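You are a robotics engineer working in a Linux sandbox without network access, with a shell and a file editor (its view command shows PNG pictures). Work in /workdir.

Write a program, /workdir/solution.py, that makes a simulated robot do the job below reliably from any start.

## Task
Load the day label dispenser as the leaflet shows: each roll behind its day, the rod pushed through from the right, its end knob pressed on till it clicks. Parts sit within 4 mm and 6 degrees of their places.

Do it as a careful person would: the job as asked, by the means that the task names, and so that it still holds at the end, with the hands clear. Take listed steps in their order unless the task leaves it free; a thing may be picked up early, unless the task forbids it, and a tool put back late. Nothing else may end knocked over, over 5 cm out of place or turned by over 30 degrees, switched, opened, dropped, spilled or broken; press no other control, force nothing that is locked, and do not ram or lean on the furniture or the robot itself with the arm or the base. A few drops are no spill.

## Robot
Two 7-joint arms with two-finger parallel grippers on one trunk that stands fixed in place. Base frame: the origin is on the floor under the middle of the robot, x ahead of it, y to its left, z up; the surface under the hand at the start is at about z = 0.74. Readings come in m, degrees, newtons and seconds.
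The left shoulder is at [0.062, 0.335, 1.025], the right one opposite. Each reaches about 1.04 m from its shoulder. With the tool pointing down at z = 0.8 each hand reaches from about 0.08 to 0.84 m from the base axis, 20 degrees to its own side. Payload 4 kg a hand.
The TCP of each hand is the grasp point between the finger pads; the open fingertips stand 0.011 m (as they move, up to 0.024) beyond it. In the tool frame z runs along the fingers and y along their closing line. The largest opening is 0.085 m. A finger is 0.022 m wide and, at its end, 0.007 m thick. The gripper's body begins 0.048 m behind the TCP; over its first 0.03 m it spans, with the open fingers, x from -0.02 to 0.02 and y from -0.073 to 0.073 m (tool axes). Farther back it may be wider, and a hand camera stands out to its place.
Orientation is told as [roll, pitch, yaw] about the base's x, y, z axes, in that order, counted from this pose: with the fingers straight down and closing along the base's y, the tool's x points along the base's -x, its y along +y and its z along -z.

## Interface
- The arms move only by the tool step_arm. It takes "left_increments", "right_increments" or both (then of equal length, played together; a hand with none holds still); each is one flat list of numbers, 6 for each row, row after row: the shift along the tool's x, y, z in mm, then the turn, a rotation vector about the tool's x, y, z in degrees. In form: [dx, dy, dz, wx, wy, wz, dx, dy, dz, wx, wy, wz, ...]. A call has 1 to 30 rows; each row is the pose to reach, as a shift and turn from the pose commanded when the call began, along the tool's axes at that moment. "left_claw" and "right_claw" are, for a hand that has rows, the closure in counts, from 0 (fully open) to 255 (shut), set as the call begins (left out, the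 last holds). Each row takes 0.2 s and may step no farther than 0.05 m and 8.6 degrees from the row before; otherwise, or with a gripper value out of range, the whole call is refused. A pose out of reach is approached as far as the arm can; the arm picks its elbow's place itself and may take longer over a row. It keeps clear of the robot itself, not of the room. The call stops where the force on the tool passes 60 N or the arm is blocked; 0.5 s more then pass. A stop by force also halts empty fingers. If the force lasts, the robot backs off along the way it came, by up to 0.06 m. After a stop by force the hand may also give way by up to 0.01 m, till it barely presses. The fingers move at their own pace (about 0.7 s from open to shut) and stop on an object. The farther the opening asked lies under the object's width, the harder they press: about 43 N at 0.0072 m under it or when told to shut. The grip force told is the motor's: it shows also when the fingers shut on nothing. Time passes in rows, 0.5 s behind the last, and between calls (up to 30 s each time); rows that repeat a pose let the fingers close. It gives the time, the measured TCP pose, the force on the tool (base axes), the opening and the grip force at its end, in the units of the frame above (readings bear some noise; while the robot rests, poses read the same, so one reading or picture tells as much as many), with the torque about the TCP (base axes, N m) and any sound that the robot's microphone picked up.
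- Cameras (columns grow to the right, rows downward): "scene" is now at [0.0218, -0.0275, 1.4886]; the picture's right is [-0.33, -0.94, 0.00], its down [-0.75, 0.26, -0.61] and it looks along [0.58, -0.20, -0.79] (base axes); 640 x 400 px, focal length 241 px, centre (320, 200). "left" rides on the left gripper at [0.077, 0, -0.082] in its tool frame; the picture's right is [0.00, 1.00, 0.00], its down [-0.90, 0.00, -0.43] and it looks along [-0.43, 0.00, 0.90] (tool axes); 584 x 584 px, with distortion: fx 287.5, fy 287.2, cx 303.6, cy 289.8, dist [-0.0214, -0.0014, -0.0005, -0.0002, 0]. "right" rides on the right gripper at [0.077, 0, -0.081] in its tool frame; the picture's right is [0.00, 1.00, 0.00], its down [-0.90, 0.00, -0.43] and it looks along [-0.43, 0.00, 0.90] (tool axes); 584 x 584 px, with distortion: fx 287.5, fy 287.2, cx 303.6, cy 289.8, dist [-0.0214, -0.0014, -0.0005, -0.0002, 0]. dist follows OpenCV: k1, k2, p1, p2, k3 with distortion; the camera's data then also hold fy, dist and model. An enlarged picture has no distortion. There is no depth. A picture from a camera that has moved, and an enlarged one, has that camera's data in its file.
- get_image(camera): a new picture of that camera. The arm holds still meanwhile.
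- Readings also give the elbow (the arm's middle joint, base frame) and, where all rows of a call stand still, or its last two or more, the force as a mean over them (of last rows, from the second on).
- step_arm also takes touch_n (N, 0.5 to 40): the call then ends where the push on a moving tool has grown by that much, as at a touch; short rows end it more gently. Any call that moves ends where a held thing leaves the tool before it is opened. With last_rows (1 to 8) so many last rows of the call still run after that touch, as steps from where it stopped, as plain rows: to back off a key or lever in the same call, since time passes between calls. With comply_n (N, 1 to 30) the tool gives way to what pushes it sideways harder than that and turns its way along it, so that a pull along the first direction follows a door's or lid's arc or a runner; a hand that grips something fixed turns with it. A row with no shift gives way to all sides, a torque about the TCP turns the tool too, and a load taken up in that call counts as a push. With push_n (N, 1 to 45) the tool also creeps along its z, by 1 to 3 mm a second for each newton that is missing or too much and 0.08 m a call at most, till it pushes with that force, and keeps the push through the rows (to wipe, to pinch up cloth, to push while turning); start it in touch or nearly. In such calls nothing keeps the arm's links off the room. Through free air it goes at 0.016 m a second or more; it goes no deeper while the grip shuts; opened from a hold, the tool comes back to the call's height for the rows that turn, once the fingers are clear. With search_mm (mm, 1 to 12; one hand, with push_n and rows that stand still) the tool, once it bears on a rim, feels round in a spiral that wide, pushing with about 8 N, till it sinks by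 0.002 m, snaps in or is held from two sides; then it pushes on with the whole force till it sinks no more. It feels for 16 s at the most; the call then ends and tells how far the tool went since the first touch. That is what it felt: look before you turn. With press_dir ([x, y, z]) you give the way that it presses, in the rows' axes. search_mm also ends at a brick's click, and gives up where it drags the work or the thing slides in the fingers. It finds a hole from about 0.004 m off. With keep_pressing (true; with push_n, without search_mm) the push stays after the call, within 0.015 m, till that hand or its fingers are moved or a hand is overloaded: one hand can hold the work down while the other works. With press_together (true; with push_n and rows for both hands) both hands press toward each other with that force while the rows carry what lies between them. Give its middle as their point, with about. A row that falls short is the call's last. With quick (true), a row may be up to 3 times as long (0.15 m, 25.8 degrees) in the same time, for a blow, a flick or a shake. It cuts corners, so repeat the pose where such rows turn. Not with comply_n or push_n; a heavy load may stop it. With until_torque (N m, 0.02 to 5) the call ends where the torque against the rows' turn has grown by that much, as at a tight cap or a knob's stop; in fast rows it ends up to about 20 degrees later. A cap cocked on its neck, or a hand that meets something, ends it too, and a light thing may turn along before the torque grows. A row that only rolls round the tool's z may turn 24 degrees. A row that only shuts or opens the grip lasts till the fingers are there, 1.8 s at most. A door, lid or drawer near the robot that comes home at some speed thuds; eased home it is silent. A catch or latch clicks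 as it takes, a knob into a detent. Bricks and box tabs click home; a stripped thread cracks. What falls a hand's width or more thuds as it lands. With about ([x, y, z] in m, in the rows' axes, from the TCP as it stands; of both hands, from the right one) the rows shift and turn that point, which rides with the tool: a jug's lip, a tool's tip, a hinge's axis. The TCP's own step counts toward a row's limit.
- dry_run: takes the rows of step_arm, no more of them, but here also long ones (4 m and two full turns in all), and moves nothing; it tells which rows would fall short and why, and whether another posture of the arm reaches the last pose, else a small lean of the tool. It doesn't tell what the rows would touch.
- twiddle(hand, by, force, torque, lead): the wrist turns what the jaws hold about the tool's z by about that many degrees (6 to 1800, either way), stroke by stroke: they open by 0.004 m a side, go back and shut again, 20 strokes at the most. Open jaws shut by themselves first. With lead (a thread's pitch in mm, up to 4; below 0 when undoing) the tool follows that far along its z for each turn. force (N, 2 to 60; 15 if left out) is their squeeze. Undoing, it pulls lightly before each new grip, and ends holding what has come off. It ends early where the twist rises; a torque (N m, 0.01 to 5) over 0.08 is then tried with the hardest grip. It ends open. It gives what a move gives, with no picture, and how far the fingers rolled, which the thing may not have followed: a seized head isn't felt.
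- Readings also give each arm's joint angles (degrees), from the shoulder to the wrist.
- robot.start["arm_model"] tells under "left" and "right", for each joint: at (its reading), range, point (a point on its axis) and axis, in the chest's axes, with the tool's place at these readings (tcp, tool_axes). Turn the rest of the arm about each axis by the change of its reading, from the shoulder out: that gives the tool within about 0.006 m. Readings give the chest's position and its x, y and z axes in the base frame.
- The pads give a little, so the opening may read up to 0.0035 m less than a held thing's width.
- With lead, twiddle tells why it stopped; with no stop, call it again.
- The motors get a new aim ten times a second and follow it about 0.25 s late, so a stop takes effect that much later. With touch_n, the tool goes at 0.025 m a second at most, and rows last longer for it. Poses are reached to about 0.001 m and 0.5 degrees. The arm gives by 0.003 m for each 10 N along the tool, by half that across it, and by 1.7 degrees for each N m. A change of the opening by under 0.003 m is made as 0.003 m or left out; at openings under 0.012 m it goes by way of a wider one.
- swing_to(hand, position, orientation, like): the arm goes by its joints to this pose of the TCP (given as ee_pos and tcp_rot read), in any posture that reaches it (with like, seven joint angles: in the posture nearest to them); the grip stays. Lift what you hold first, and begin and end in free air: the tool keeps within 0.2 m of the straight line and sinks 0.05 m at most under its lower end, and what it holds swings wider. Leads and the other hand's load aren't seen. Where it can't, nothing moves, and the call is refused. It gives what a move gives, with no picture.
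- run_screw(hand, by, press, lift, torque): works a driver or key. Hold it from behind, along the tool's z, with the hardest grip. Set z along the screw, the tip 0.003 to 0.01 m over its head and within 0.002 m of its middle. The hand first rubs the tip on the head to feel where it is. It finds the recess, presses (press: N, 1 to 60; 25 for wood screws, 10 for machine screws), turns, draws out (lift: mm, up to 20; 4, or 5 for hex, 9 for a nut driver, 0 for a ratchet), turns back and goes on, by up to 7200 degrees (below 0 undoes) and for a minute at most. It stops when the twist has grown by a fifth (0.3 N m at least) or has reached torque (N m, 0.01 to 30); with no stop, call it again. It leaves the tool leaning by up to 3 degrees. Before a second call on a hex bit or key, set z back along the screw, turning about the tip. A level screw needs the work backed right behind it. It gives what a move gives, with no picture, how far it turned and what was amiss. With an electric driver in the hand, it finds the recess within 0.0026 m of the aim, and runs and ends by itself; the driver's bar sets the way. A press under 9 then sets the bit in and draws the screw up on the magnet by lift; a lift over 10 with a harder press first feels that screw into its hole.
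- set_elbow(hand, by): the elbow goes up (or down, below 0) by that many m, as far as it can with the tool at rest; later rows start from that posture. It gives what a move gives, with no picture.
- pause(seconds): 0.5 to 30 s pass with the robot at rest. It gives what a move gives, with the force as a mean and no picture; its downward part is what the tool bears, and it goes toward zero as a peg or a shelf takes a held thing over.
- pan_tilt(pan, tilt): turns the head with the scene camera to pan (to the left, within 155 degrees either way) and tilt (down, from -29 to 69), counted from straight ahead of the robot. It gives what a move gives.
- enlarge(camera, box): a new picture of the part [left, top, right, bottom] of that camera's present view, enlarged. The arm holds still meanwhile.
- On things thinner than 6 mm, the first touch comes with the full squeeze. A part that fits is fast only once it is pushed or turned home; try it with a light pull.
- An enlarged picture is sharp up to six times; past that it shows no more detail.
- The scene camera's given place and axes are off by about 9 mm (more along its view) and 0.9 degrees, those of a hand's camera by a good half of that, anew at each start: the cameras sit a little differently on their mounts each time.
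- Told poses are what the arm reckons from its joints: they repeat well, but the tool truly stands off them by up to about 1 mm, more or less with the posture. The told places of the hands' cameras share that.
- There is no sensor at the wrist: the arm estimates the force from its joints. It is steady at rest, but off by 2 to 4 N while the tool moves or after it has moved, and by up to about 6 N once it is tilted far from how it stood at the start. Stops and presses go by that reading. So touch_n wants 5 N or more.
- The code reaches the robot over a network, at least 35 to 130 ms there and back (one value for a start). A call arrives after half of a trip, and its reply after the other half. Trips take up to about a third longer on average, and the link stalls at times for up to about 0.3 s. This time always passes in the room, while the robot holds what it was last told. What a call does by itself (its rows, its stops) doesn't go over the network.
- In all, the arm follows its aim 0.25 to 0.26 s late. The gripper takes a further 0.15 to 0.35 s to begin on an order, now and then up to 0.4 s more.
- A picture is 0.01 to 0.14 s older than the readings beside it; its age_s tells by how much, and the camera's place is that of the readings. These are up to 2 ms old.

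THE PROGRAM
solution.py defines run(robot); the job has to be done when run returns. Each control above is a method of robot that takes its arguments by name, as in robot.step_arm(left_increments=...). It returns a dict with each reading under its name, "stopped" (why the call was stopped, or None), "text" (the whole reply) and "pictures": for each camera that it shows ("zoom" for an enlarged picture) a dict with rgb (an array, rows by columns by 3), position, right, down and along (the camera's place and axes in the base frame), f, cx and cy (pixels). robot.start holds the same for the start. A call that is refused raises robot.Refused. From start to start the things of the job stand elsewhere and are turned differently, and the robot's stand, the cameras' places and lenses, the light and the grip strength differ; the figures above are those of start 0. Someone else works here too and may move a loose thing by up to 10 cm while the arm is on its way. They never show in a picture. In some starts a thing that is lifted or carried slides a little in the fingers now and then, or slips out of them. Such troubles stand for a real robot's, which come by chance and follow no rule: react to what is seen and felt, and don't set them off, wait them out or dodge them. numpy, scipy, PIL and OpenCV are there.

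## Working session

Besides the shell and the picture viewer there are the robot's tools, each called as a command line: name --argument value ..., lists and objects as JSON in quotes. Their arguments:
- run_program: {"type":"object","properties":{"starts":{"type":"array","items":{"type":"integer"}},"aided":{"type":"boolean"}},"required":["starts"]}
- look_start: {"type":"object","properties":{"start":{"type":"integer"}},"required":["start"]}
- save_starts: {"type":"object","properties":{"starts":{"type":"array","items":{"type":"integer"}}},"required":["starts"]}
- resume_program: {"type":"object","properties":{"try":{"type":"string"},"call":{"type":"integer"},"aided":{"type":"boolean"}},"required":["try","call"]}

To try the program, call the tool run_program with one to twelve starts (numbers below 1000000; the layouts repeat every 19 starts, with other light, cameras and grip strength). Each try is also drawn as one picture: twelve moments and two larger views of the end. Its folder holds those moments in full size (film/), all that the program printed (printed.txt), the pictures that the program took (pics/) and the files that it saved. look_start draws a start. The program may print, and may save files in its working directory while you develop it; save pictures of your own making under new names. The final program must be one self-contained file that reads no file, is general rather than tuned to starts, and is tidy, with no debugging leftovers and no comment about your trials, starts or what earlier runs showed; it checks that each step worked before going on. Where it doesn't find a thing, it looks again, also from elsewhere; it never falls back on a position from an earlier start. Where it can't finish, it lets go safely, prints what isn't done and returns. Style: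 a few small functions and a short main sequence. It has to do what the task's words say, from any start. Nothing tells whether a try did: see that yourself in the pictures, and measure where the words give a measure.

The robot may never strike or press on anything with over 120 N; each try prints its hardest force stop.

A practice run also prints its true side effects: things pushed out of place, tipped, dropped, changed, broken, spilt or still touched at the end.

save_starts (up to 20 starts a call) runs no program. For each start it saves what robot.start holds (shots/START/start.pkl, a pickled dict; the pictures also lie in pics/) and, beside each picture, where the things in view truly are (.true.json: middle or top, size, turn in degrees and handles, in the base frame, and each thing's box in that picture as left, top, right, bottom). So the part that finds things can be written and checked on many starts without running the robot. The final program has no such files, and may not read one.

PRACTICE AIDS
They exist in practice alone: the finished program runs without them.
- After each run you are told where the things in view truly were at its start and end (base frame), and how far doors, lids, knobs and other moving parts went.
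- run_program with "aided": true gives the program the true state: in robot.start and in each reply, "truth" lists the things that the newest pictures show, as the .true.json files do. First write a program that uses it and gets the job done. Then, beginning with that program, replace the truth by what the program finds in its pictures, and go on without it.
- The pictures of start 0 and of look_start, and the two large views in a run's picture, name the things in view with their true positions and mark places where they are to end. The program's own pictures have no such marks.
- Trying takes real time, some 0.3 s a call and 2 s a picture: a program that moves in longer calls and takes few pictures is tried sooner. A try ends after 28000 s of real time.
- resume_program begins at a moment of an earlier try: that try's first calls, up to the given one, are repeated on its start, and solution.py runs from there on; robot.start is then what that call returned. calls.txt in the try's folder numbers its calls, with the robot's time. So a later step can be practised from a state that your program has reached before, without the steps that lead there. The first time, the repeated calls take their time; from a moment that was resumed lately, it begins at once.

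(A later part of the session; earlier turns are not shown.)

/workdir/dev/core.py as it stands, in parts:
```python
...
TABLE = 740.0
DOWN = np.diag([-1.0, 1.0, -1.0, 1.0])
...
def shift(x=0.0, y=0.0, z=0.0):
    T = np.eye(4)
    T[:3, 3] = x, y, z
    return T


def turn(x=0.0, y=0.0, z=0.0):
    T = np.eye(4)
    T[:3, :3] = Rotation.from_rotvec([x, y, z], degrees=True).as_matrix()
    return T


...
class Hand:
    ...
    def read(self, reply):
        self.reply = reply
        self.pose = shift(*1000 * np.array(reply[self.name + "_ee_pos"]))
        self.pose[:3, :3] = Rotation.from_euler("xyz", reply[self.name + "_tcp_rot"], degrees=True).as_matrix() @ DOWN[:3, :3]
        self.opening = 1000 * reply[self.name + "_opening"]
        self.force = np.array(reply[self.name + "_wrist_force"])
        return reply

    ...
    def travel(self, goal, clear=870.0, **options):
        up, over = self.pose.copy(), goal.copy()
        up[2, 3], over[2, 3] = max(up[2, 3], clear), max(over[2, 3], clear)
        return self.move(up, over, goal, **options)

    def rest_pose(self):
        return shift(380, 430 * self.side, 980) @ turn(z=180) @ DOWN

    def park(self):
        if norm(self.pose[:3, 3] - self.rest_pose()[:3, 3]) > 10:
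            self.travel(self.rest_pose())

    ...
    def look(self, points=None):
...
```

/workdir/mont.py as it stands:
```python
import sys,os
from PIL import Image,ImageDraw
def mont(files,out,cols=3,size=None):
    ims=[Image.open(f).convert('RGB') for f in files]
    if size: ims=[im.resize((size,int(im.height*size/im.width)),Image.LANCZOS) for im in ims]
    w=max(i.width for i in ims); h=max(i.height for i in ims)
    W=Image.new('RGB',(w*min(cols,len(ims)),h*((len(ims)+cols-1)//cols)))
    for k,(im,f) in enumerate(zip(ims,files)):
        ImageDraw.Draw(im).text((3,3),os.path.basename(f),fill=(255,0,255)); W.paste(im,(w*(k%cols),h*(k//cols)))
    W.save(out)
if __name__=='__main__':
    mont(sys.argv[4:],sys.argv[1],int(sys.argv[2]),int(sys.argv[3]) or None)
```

View /tmp/a.png

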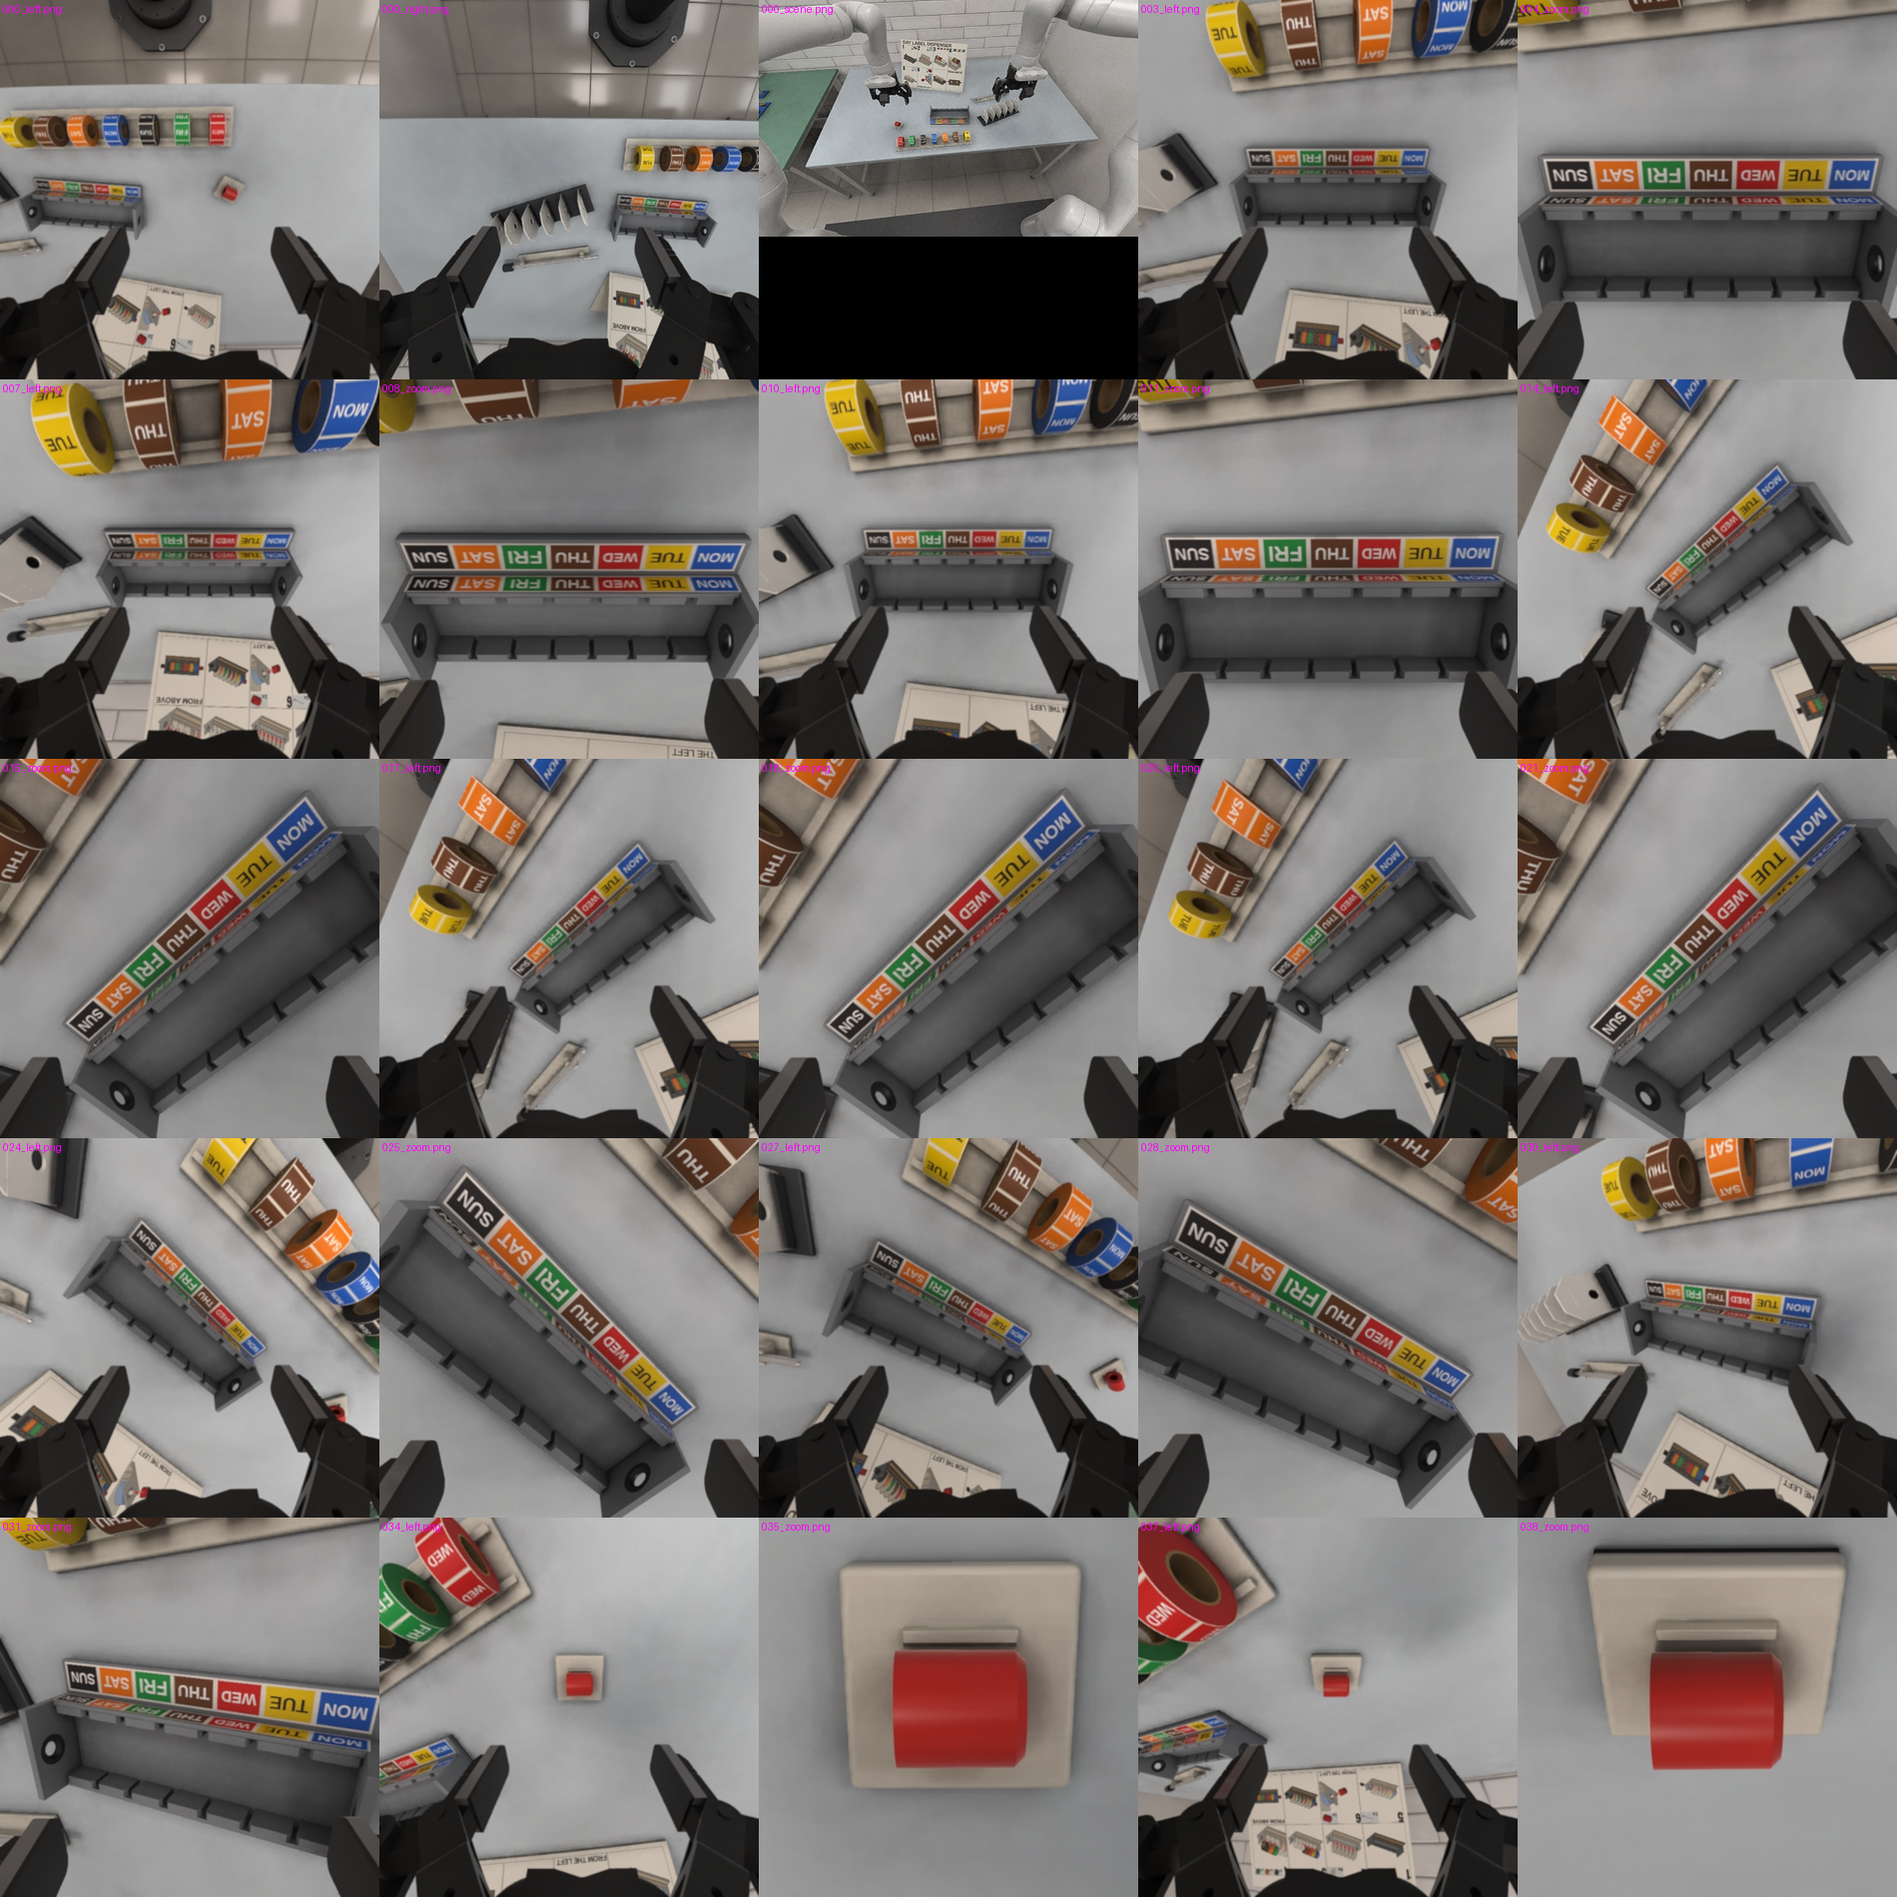

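```bash
cd /workdir; python mont.py /tmp/a.png 6 320 $(ls runs/004_start4/pics/*.png | tail -24); python mont.py /tmp/b.png 6 320 $(ls runs/008_start0/pics/*.png | tail -30)
```

```text
(no output)
```

View /tmp/a.png

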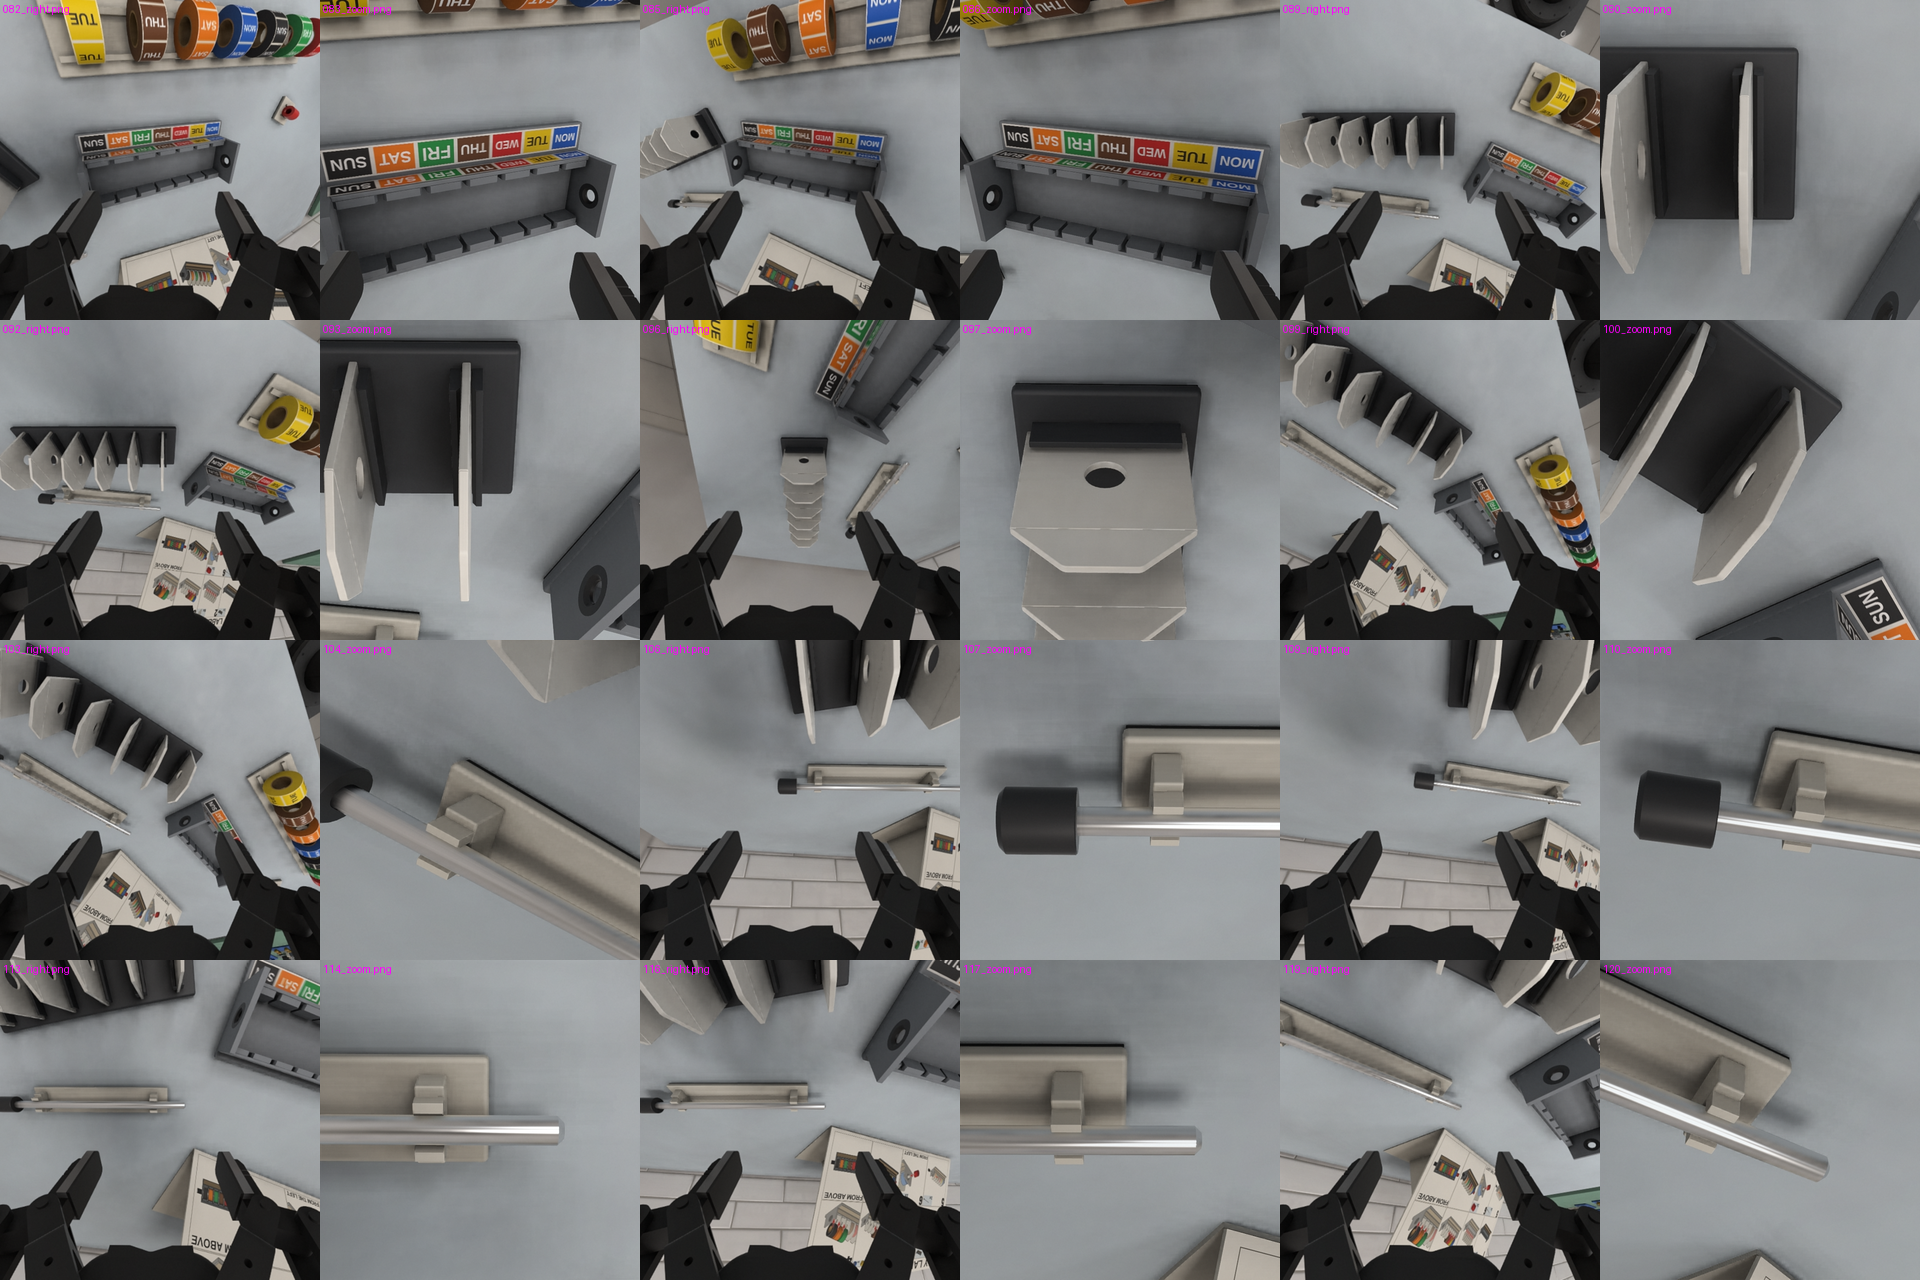

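View /tmp/b.png

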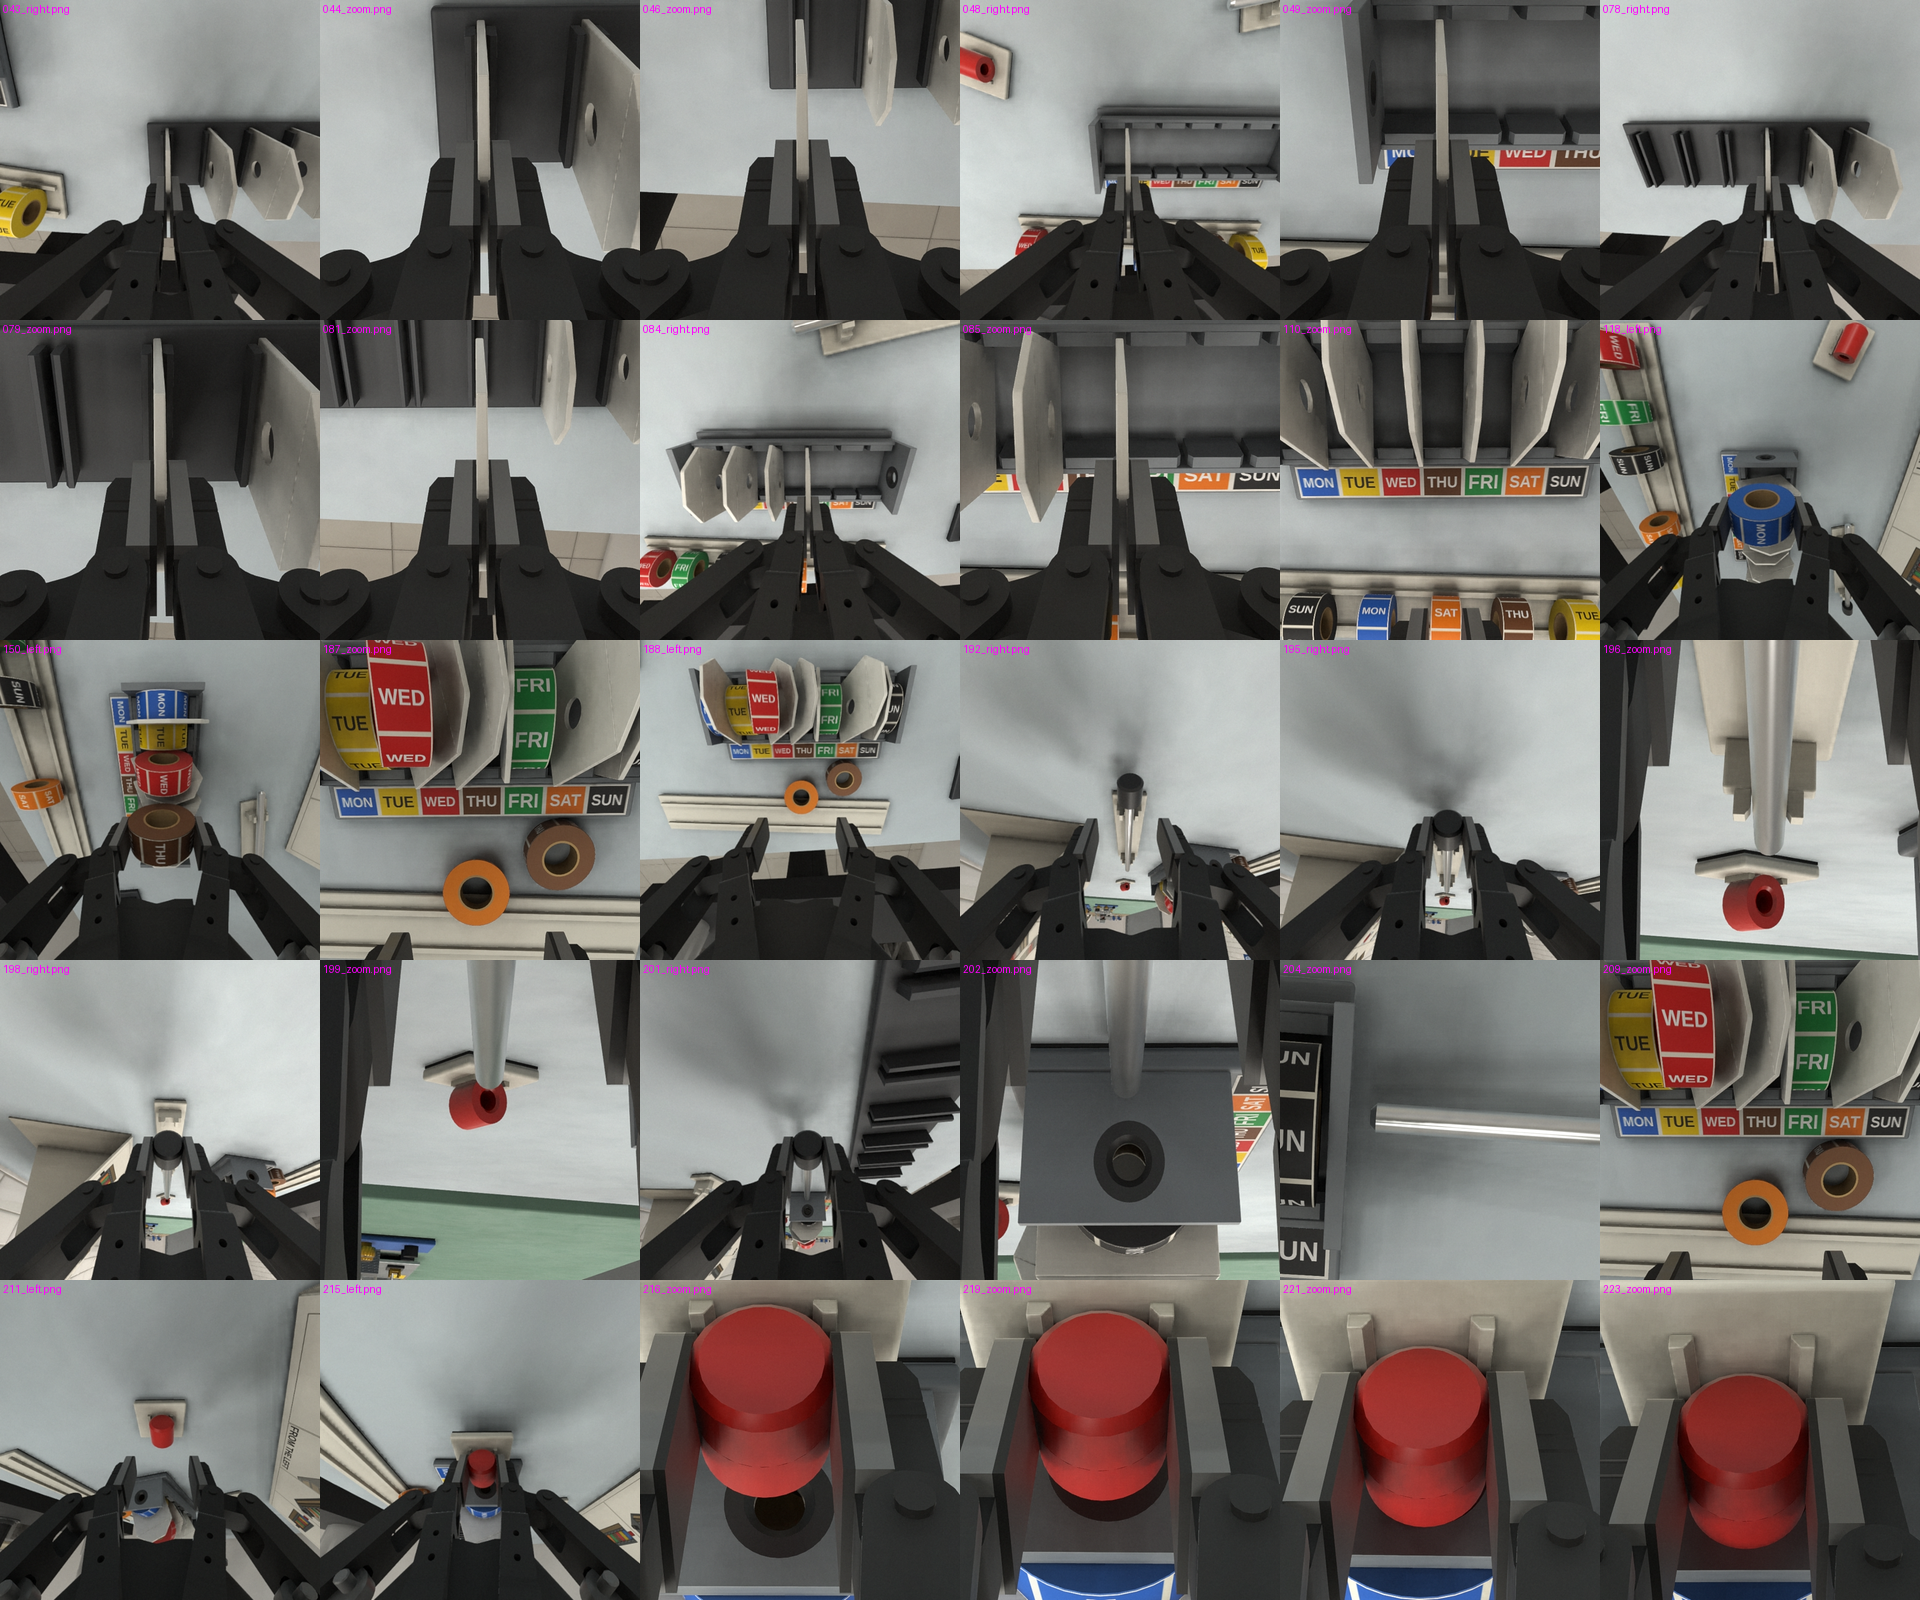

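```bash
cd /workdir; python mont.py /tmp/a.png 3 584 runs/008_start0/pics/{044,049,085,199,202,216}_zoom.png; python mont.py /tmp/b.png 2 800 runs/005_start18/pics/000_scene.png shots/18/pics/000_left.png; ls runs/005_start18/pics runs/008_start0; tail -30 runs/008_start0/printed.txt
```

```text
runs/005_start18/pics:
000_left.json
000_left.png
000_right.json
000_right.png
000_scene.json
000_scene.png

runs/008_start0:
calls.txt
film
film.png
pics
printed.txt
solution.py
   in [0.6 0.1 1.3 0.1 0.1 0.1] [-0.6 -1.3  7.3]  [5.6, 48.9, -31.0, 81.1, 27.2, 57.6, -46.7]
  D right [570.55, -42.14, 738.77, 0.0, 0.0, -4.24] 1.0
roll Monday left 0 0 50.7 25.0
   in [ 0.3 -0.6  1.9 -0.1 -0.1  0. ] [-0.2  0.9  1.7] stopped in row 17 (left hand): the force [49.6, 57.9, 44.0, 74.7, -41.3, 63.3, -86.8]
roll Tuesday left 0 0 50.7 25.3
   in [ 1.4  0.4 86.9  0.  -0.7  0. ] [ 1.5 -0.1 -6.5] stopped in row 3 (left hand): the force  [51.7, 52.9, 46.1, 66.9, -36.6, 73.5, -94.0]
roll Wednesday left 0 0 50.7 25.1
   in [ 0.4  3.  53.6  0.2  0.1  0.1] [-1.7  1.5  0.8] stopped in row 8 (left hand): the force  [52.4, 56.9, 44.3, 64.3, -37.7, 72.5, -97.0]
roll Thursday left 0 0 50.7 24.6
   in [-0.5 -0.8 73.4 -0.2 -0.2 -0.1] [-1.1 -0.5  1.5] stopped in row 4 (left hand): the force  [53.4, 57.1, 43.7, 58.5, -36.9, 76.2, -101.8]
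roll Friday left 0 0 51.3 25.3
   in [ 1.2 -0.1 75.8 -0.1  0.1  0.1] [ 0.  -0.3 -0.8] stopped in row 4 (left hand): the force  [53.1, 59.3, 42.0, 51.6, -36.0, 79.5, -106.8]
roll Saturday left 0 0 50.7 25.1
   in [-0.1 -1.1 81.5 -0.2 -0.2 -0.2] [-0.4 -2.   1.7] stopped in row 3 (left hand): the force  [53.5, 61.3, 41.3, 44.8, -35.9, 82.6, -111.1]
roll Sunday left 0 0 50.7 25.2
   in [0.4 0.6 1.9 0.1 0.  0. ] [-0.9  1.3  0.1] stopped in row 17 (left hand): the force [54.2, 69.0, 39.9, 42.1, -37.7, 77.7, -113.9]
  D left [571.77, -41.59, 739.93, 0.0, 0.0, -3.92] 1.0
ROD
22.8 [ 1.1 -1.7  0.3] [-14.2, 70.5, -15.4, 40.2, -10.6, 74.7, -69.6]
lifted [ 0.2  1.8 -2.4] [-0.14, 0.21, -0.11]
   in [  -0.3 -241.4   -0.     0.3   -0.    -0.1] [ 0.7 -2.5 -0.9] stopped in row 5 (right hand): the force [-34.5, 49.4, -16.5, 89.3, -14.6, 51.8, -61.3]
KNOB
  D left [571.75, -41.76, 740.31, 0.0, 0.0, -3.92] 1.0
23.7
   in [ 0.7 10.6 -0.5 -0.   0.2  0.1] [0.3 1.5 0. ] stopped in row 12 (left hand): the force [24.2, 51.0, 24.4, 86.6, -54.6, 57.8, -59.0] []
[]
   in [1.4 1.7 0.5 1.2 0.3 0.9] [-0.9 14.9  1. ]  [26.2, 50.8, 25.0, 86.1, -53.8, 57.2, -61.9] []
[]
   in [ 1.7 -6.6  0.7  0.4 -0.2 -0.1] [ 1.7 22.5  1.8]  [26.0, 50.9, 24.1, 86.0, -54.3, 56.9, -61.0] []
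[]
```

View /tmp/a.png

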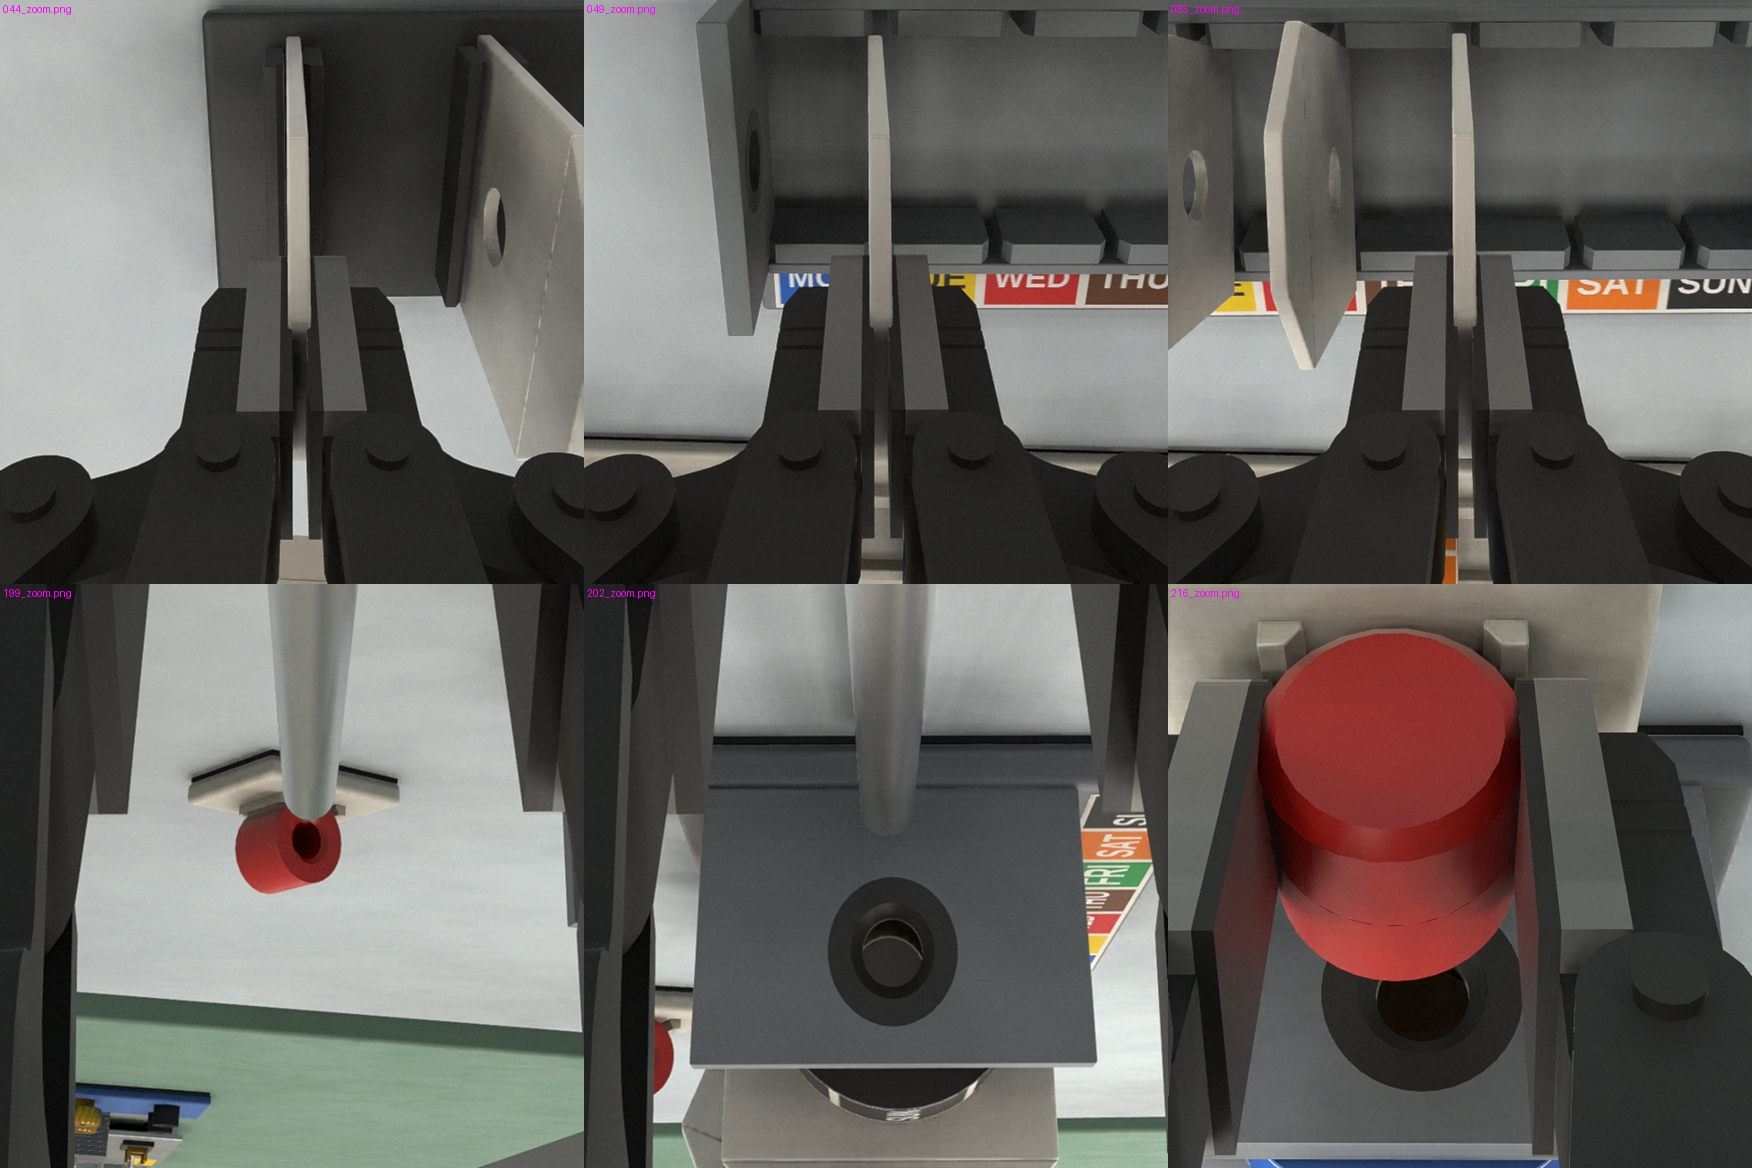

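View /tmp/b.png

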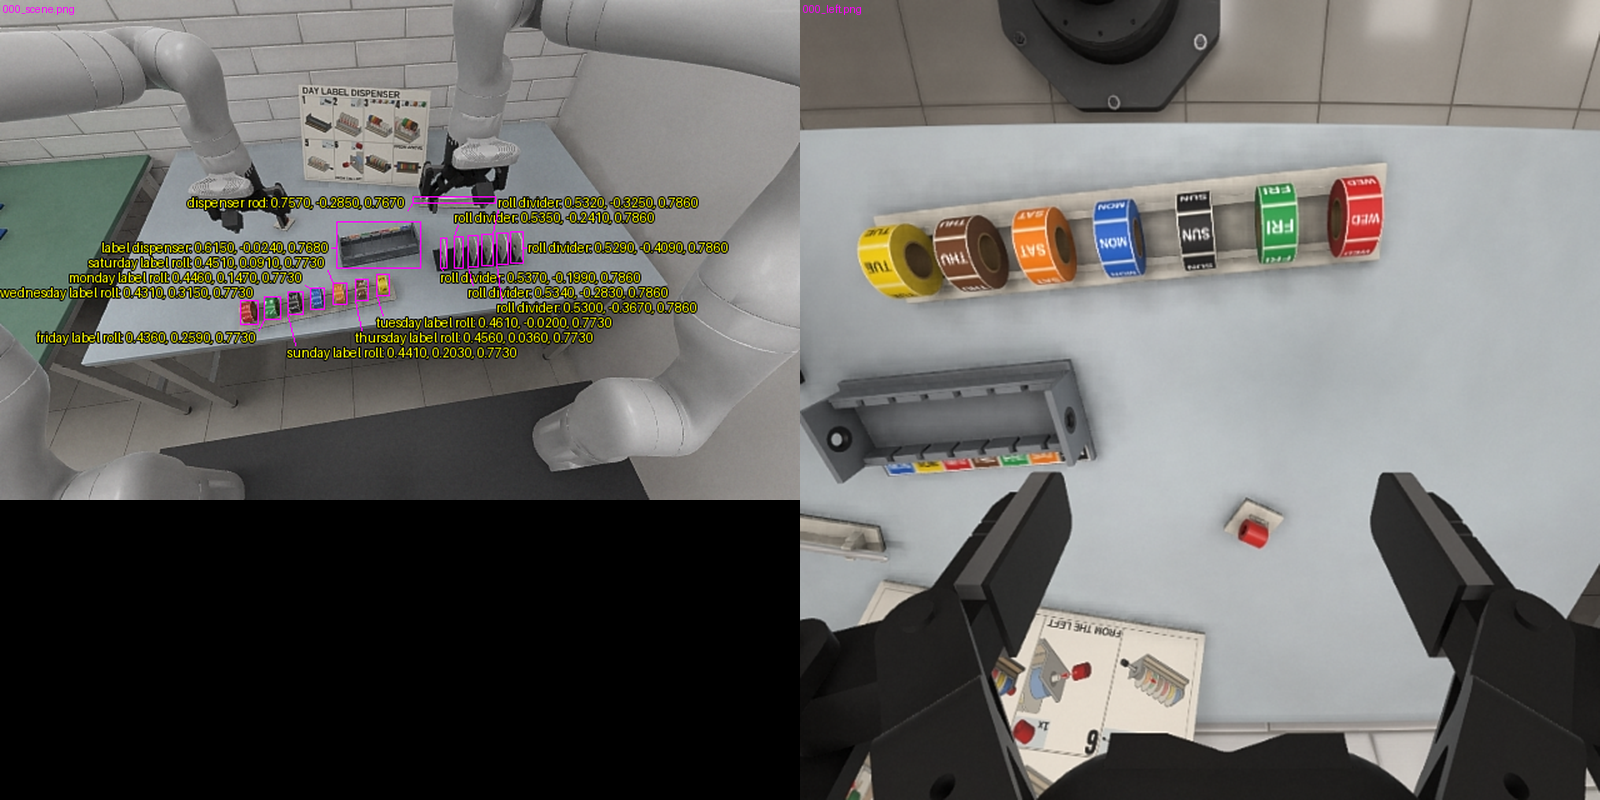

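```bash
cd /workdir; mkdir -p old; cp dev/*.py old/; cat > dev/t.py <<'EOF'

def run(robot):
    L, R = Hand(robot, 'left'), Hand(robot, 'right')
    for h in (L, R):
        p = h.rest_pose()
        h.read(robot.swing_to(hand=h.name, position=list(p[:3, 3] / 1000), orientation=[0, 0, 180], like=[0, 20, 0, 90, 0, 70, 0]))
    for h in (L, R):
        T = shift(600, 170 * h.side, TABLE + 450) @ turn(y=-10) @ turn(z=180) @ DOWN @ shift(*-h.lens[:3, 3])
        print(h.travel(T), h.reply[h.name + '_joint angles'])
        h.look()
        h.park()
EOF
cat dev/core.py dev/vis.py dev/t.py > solution.py
```

```text
(no output)
```

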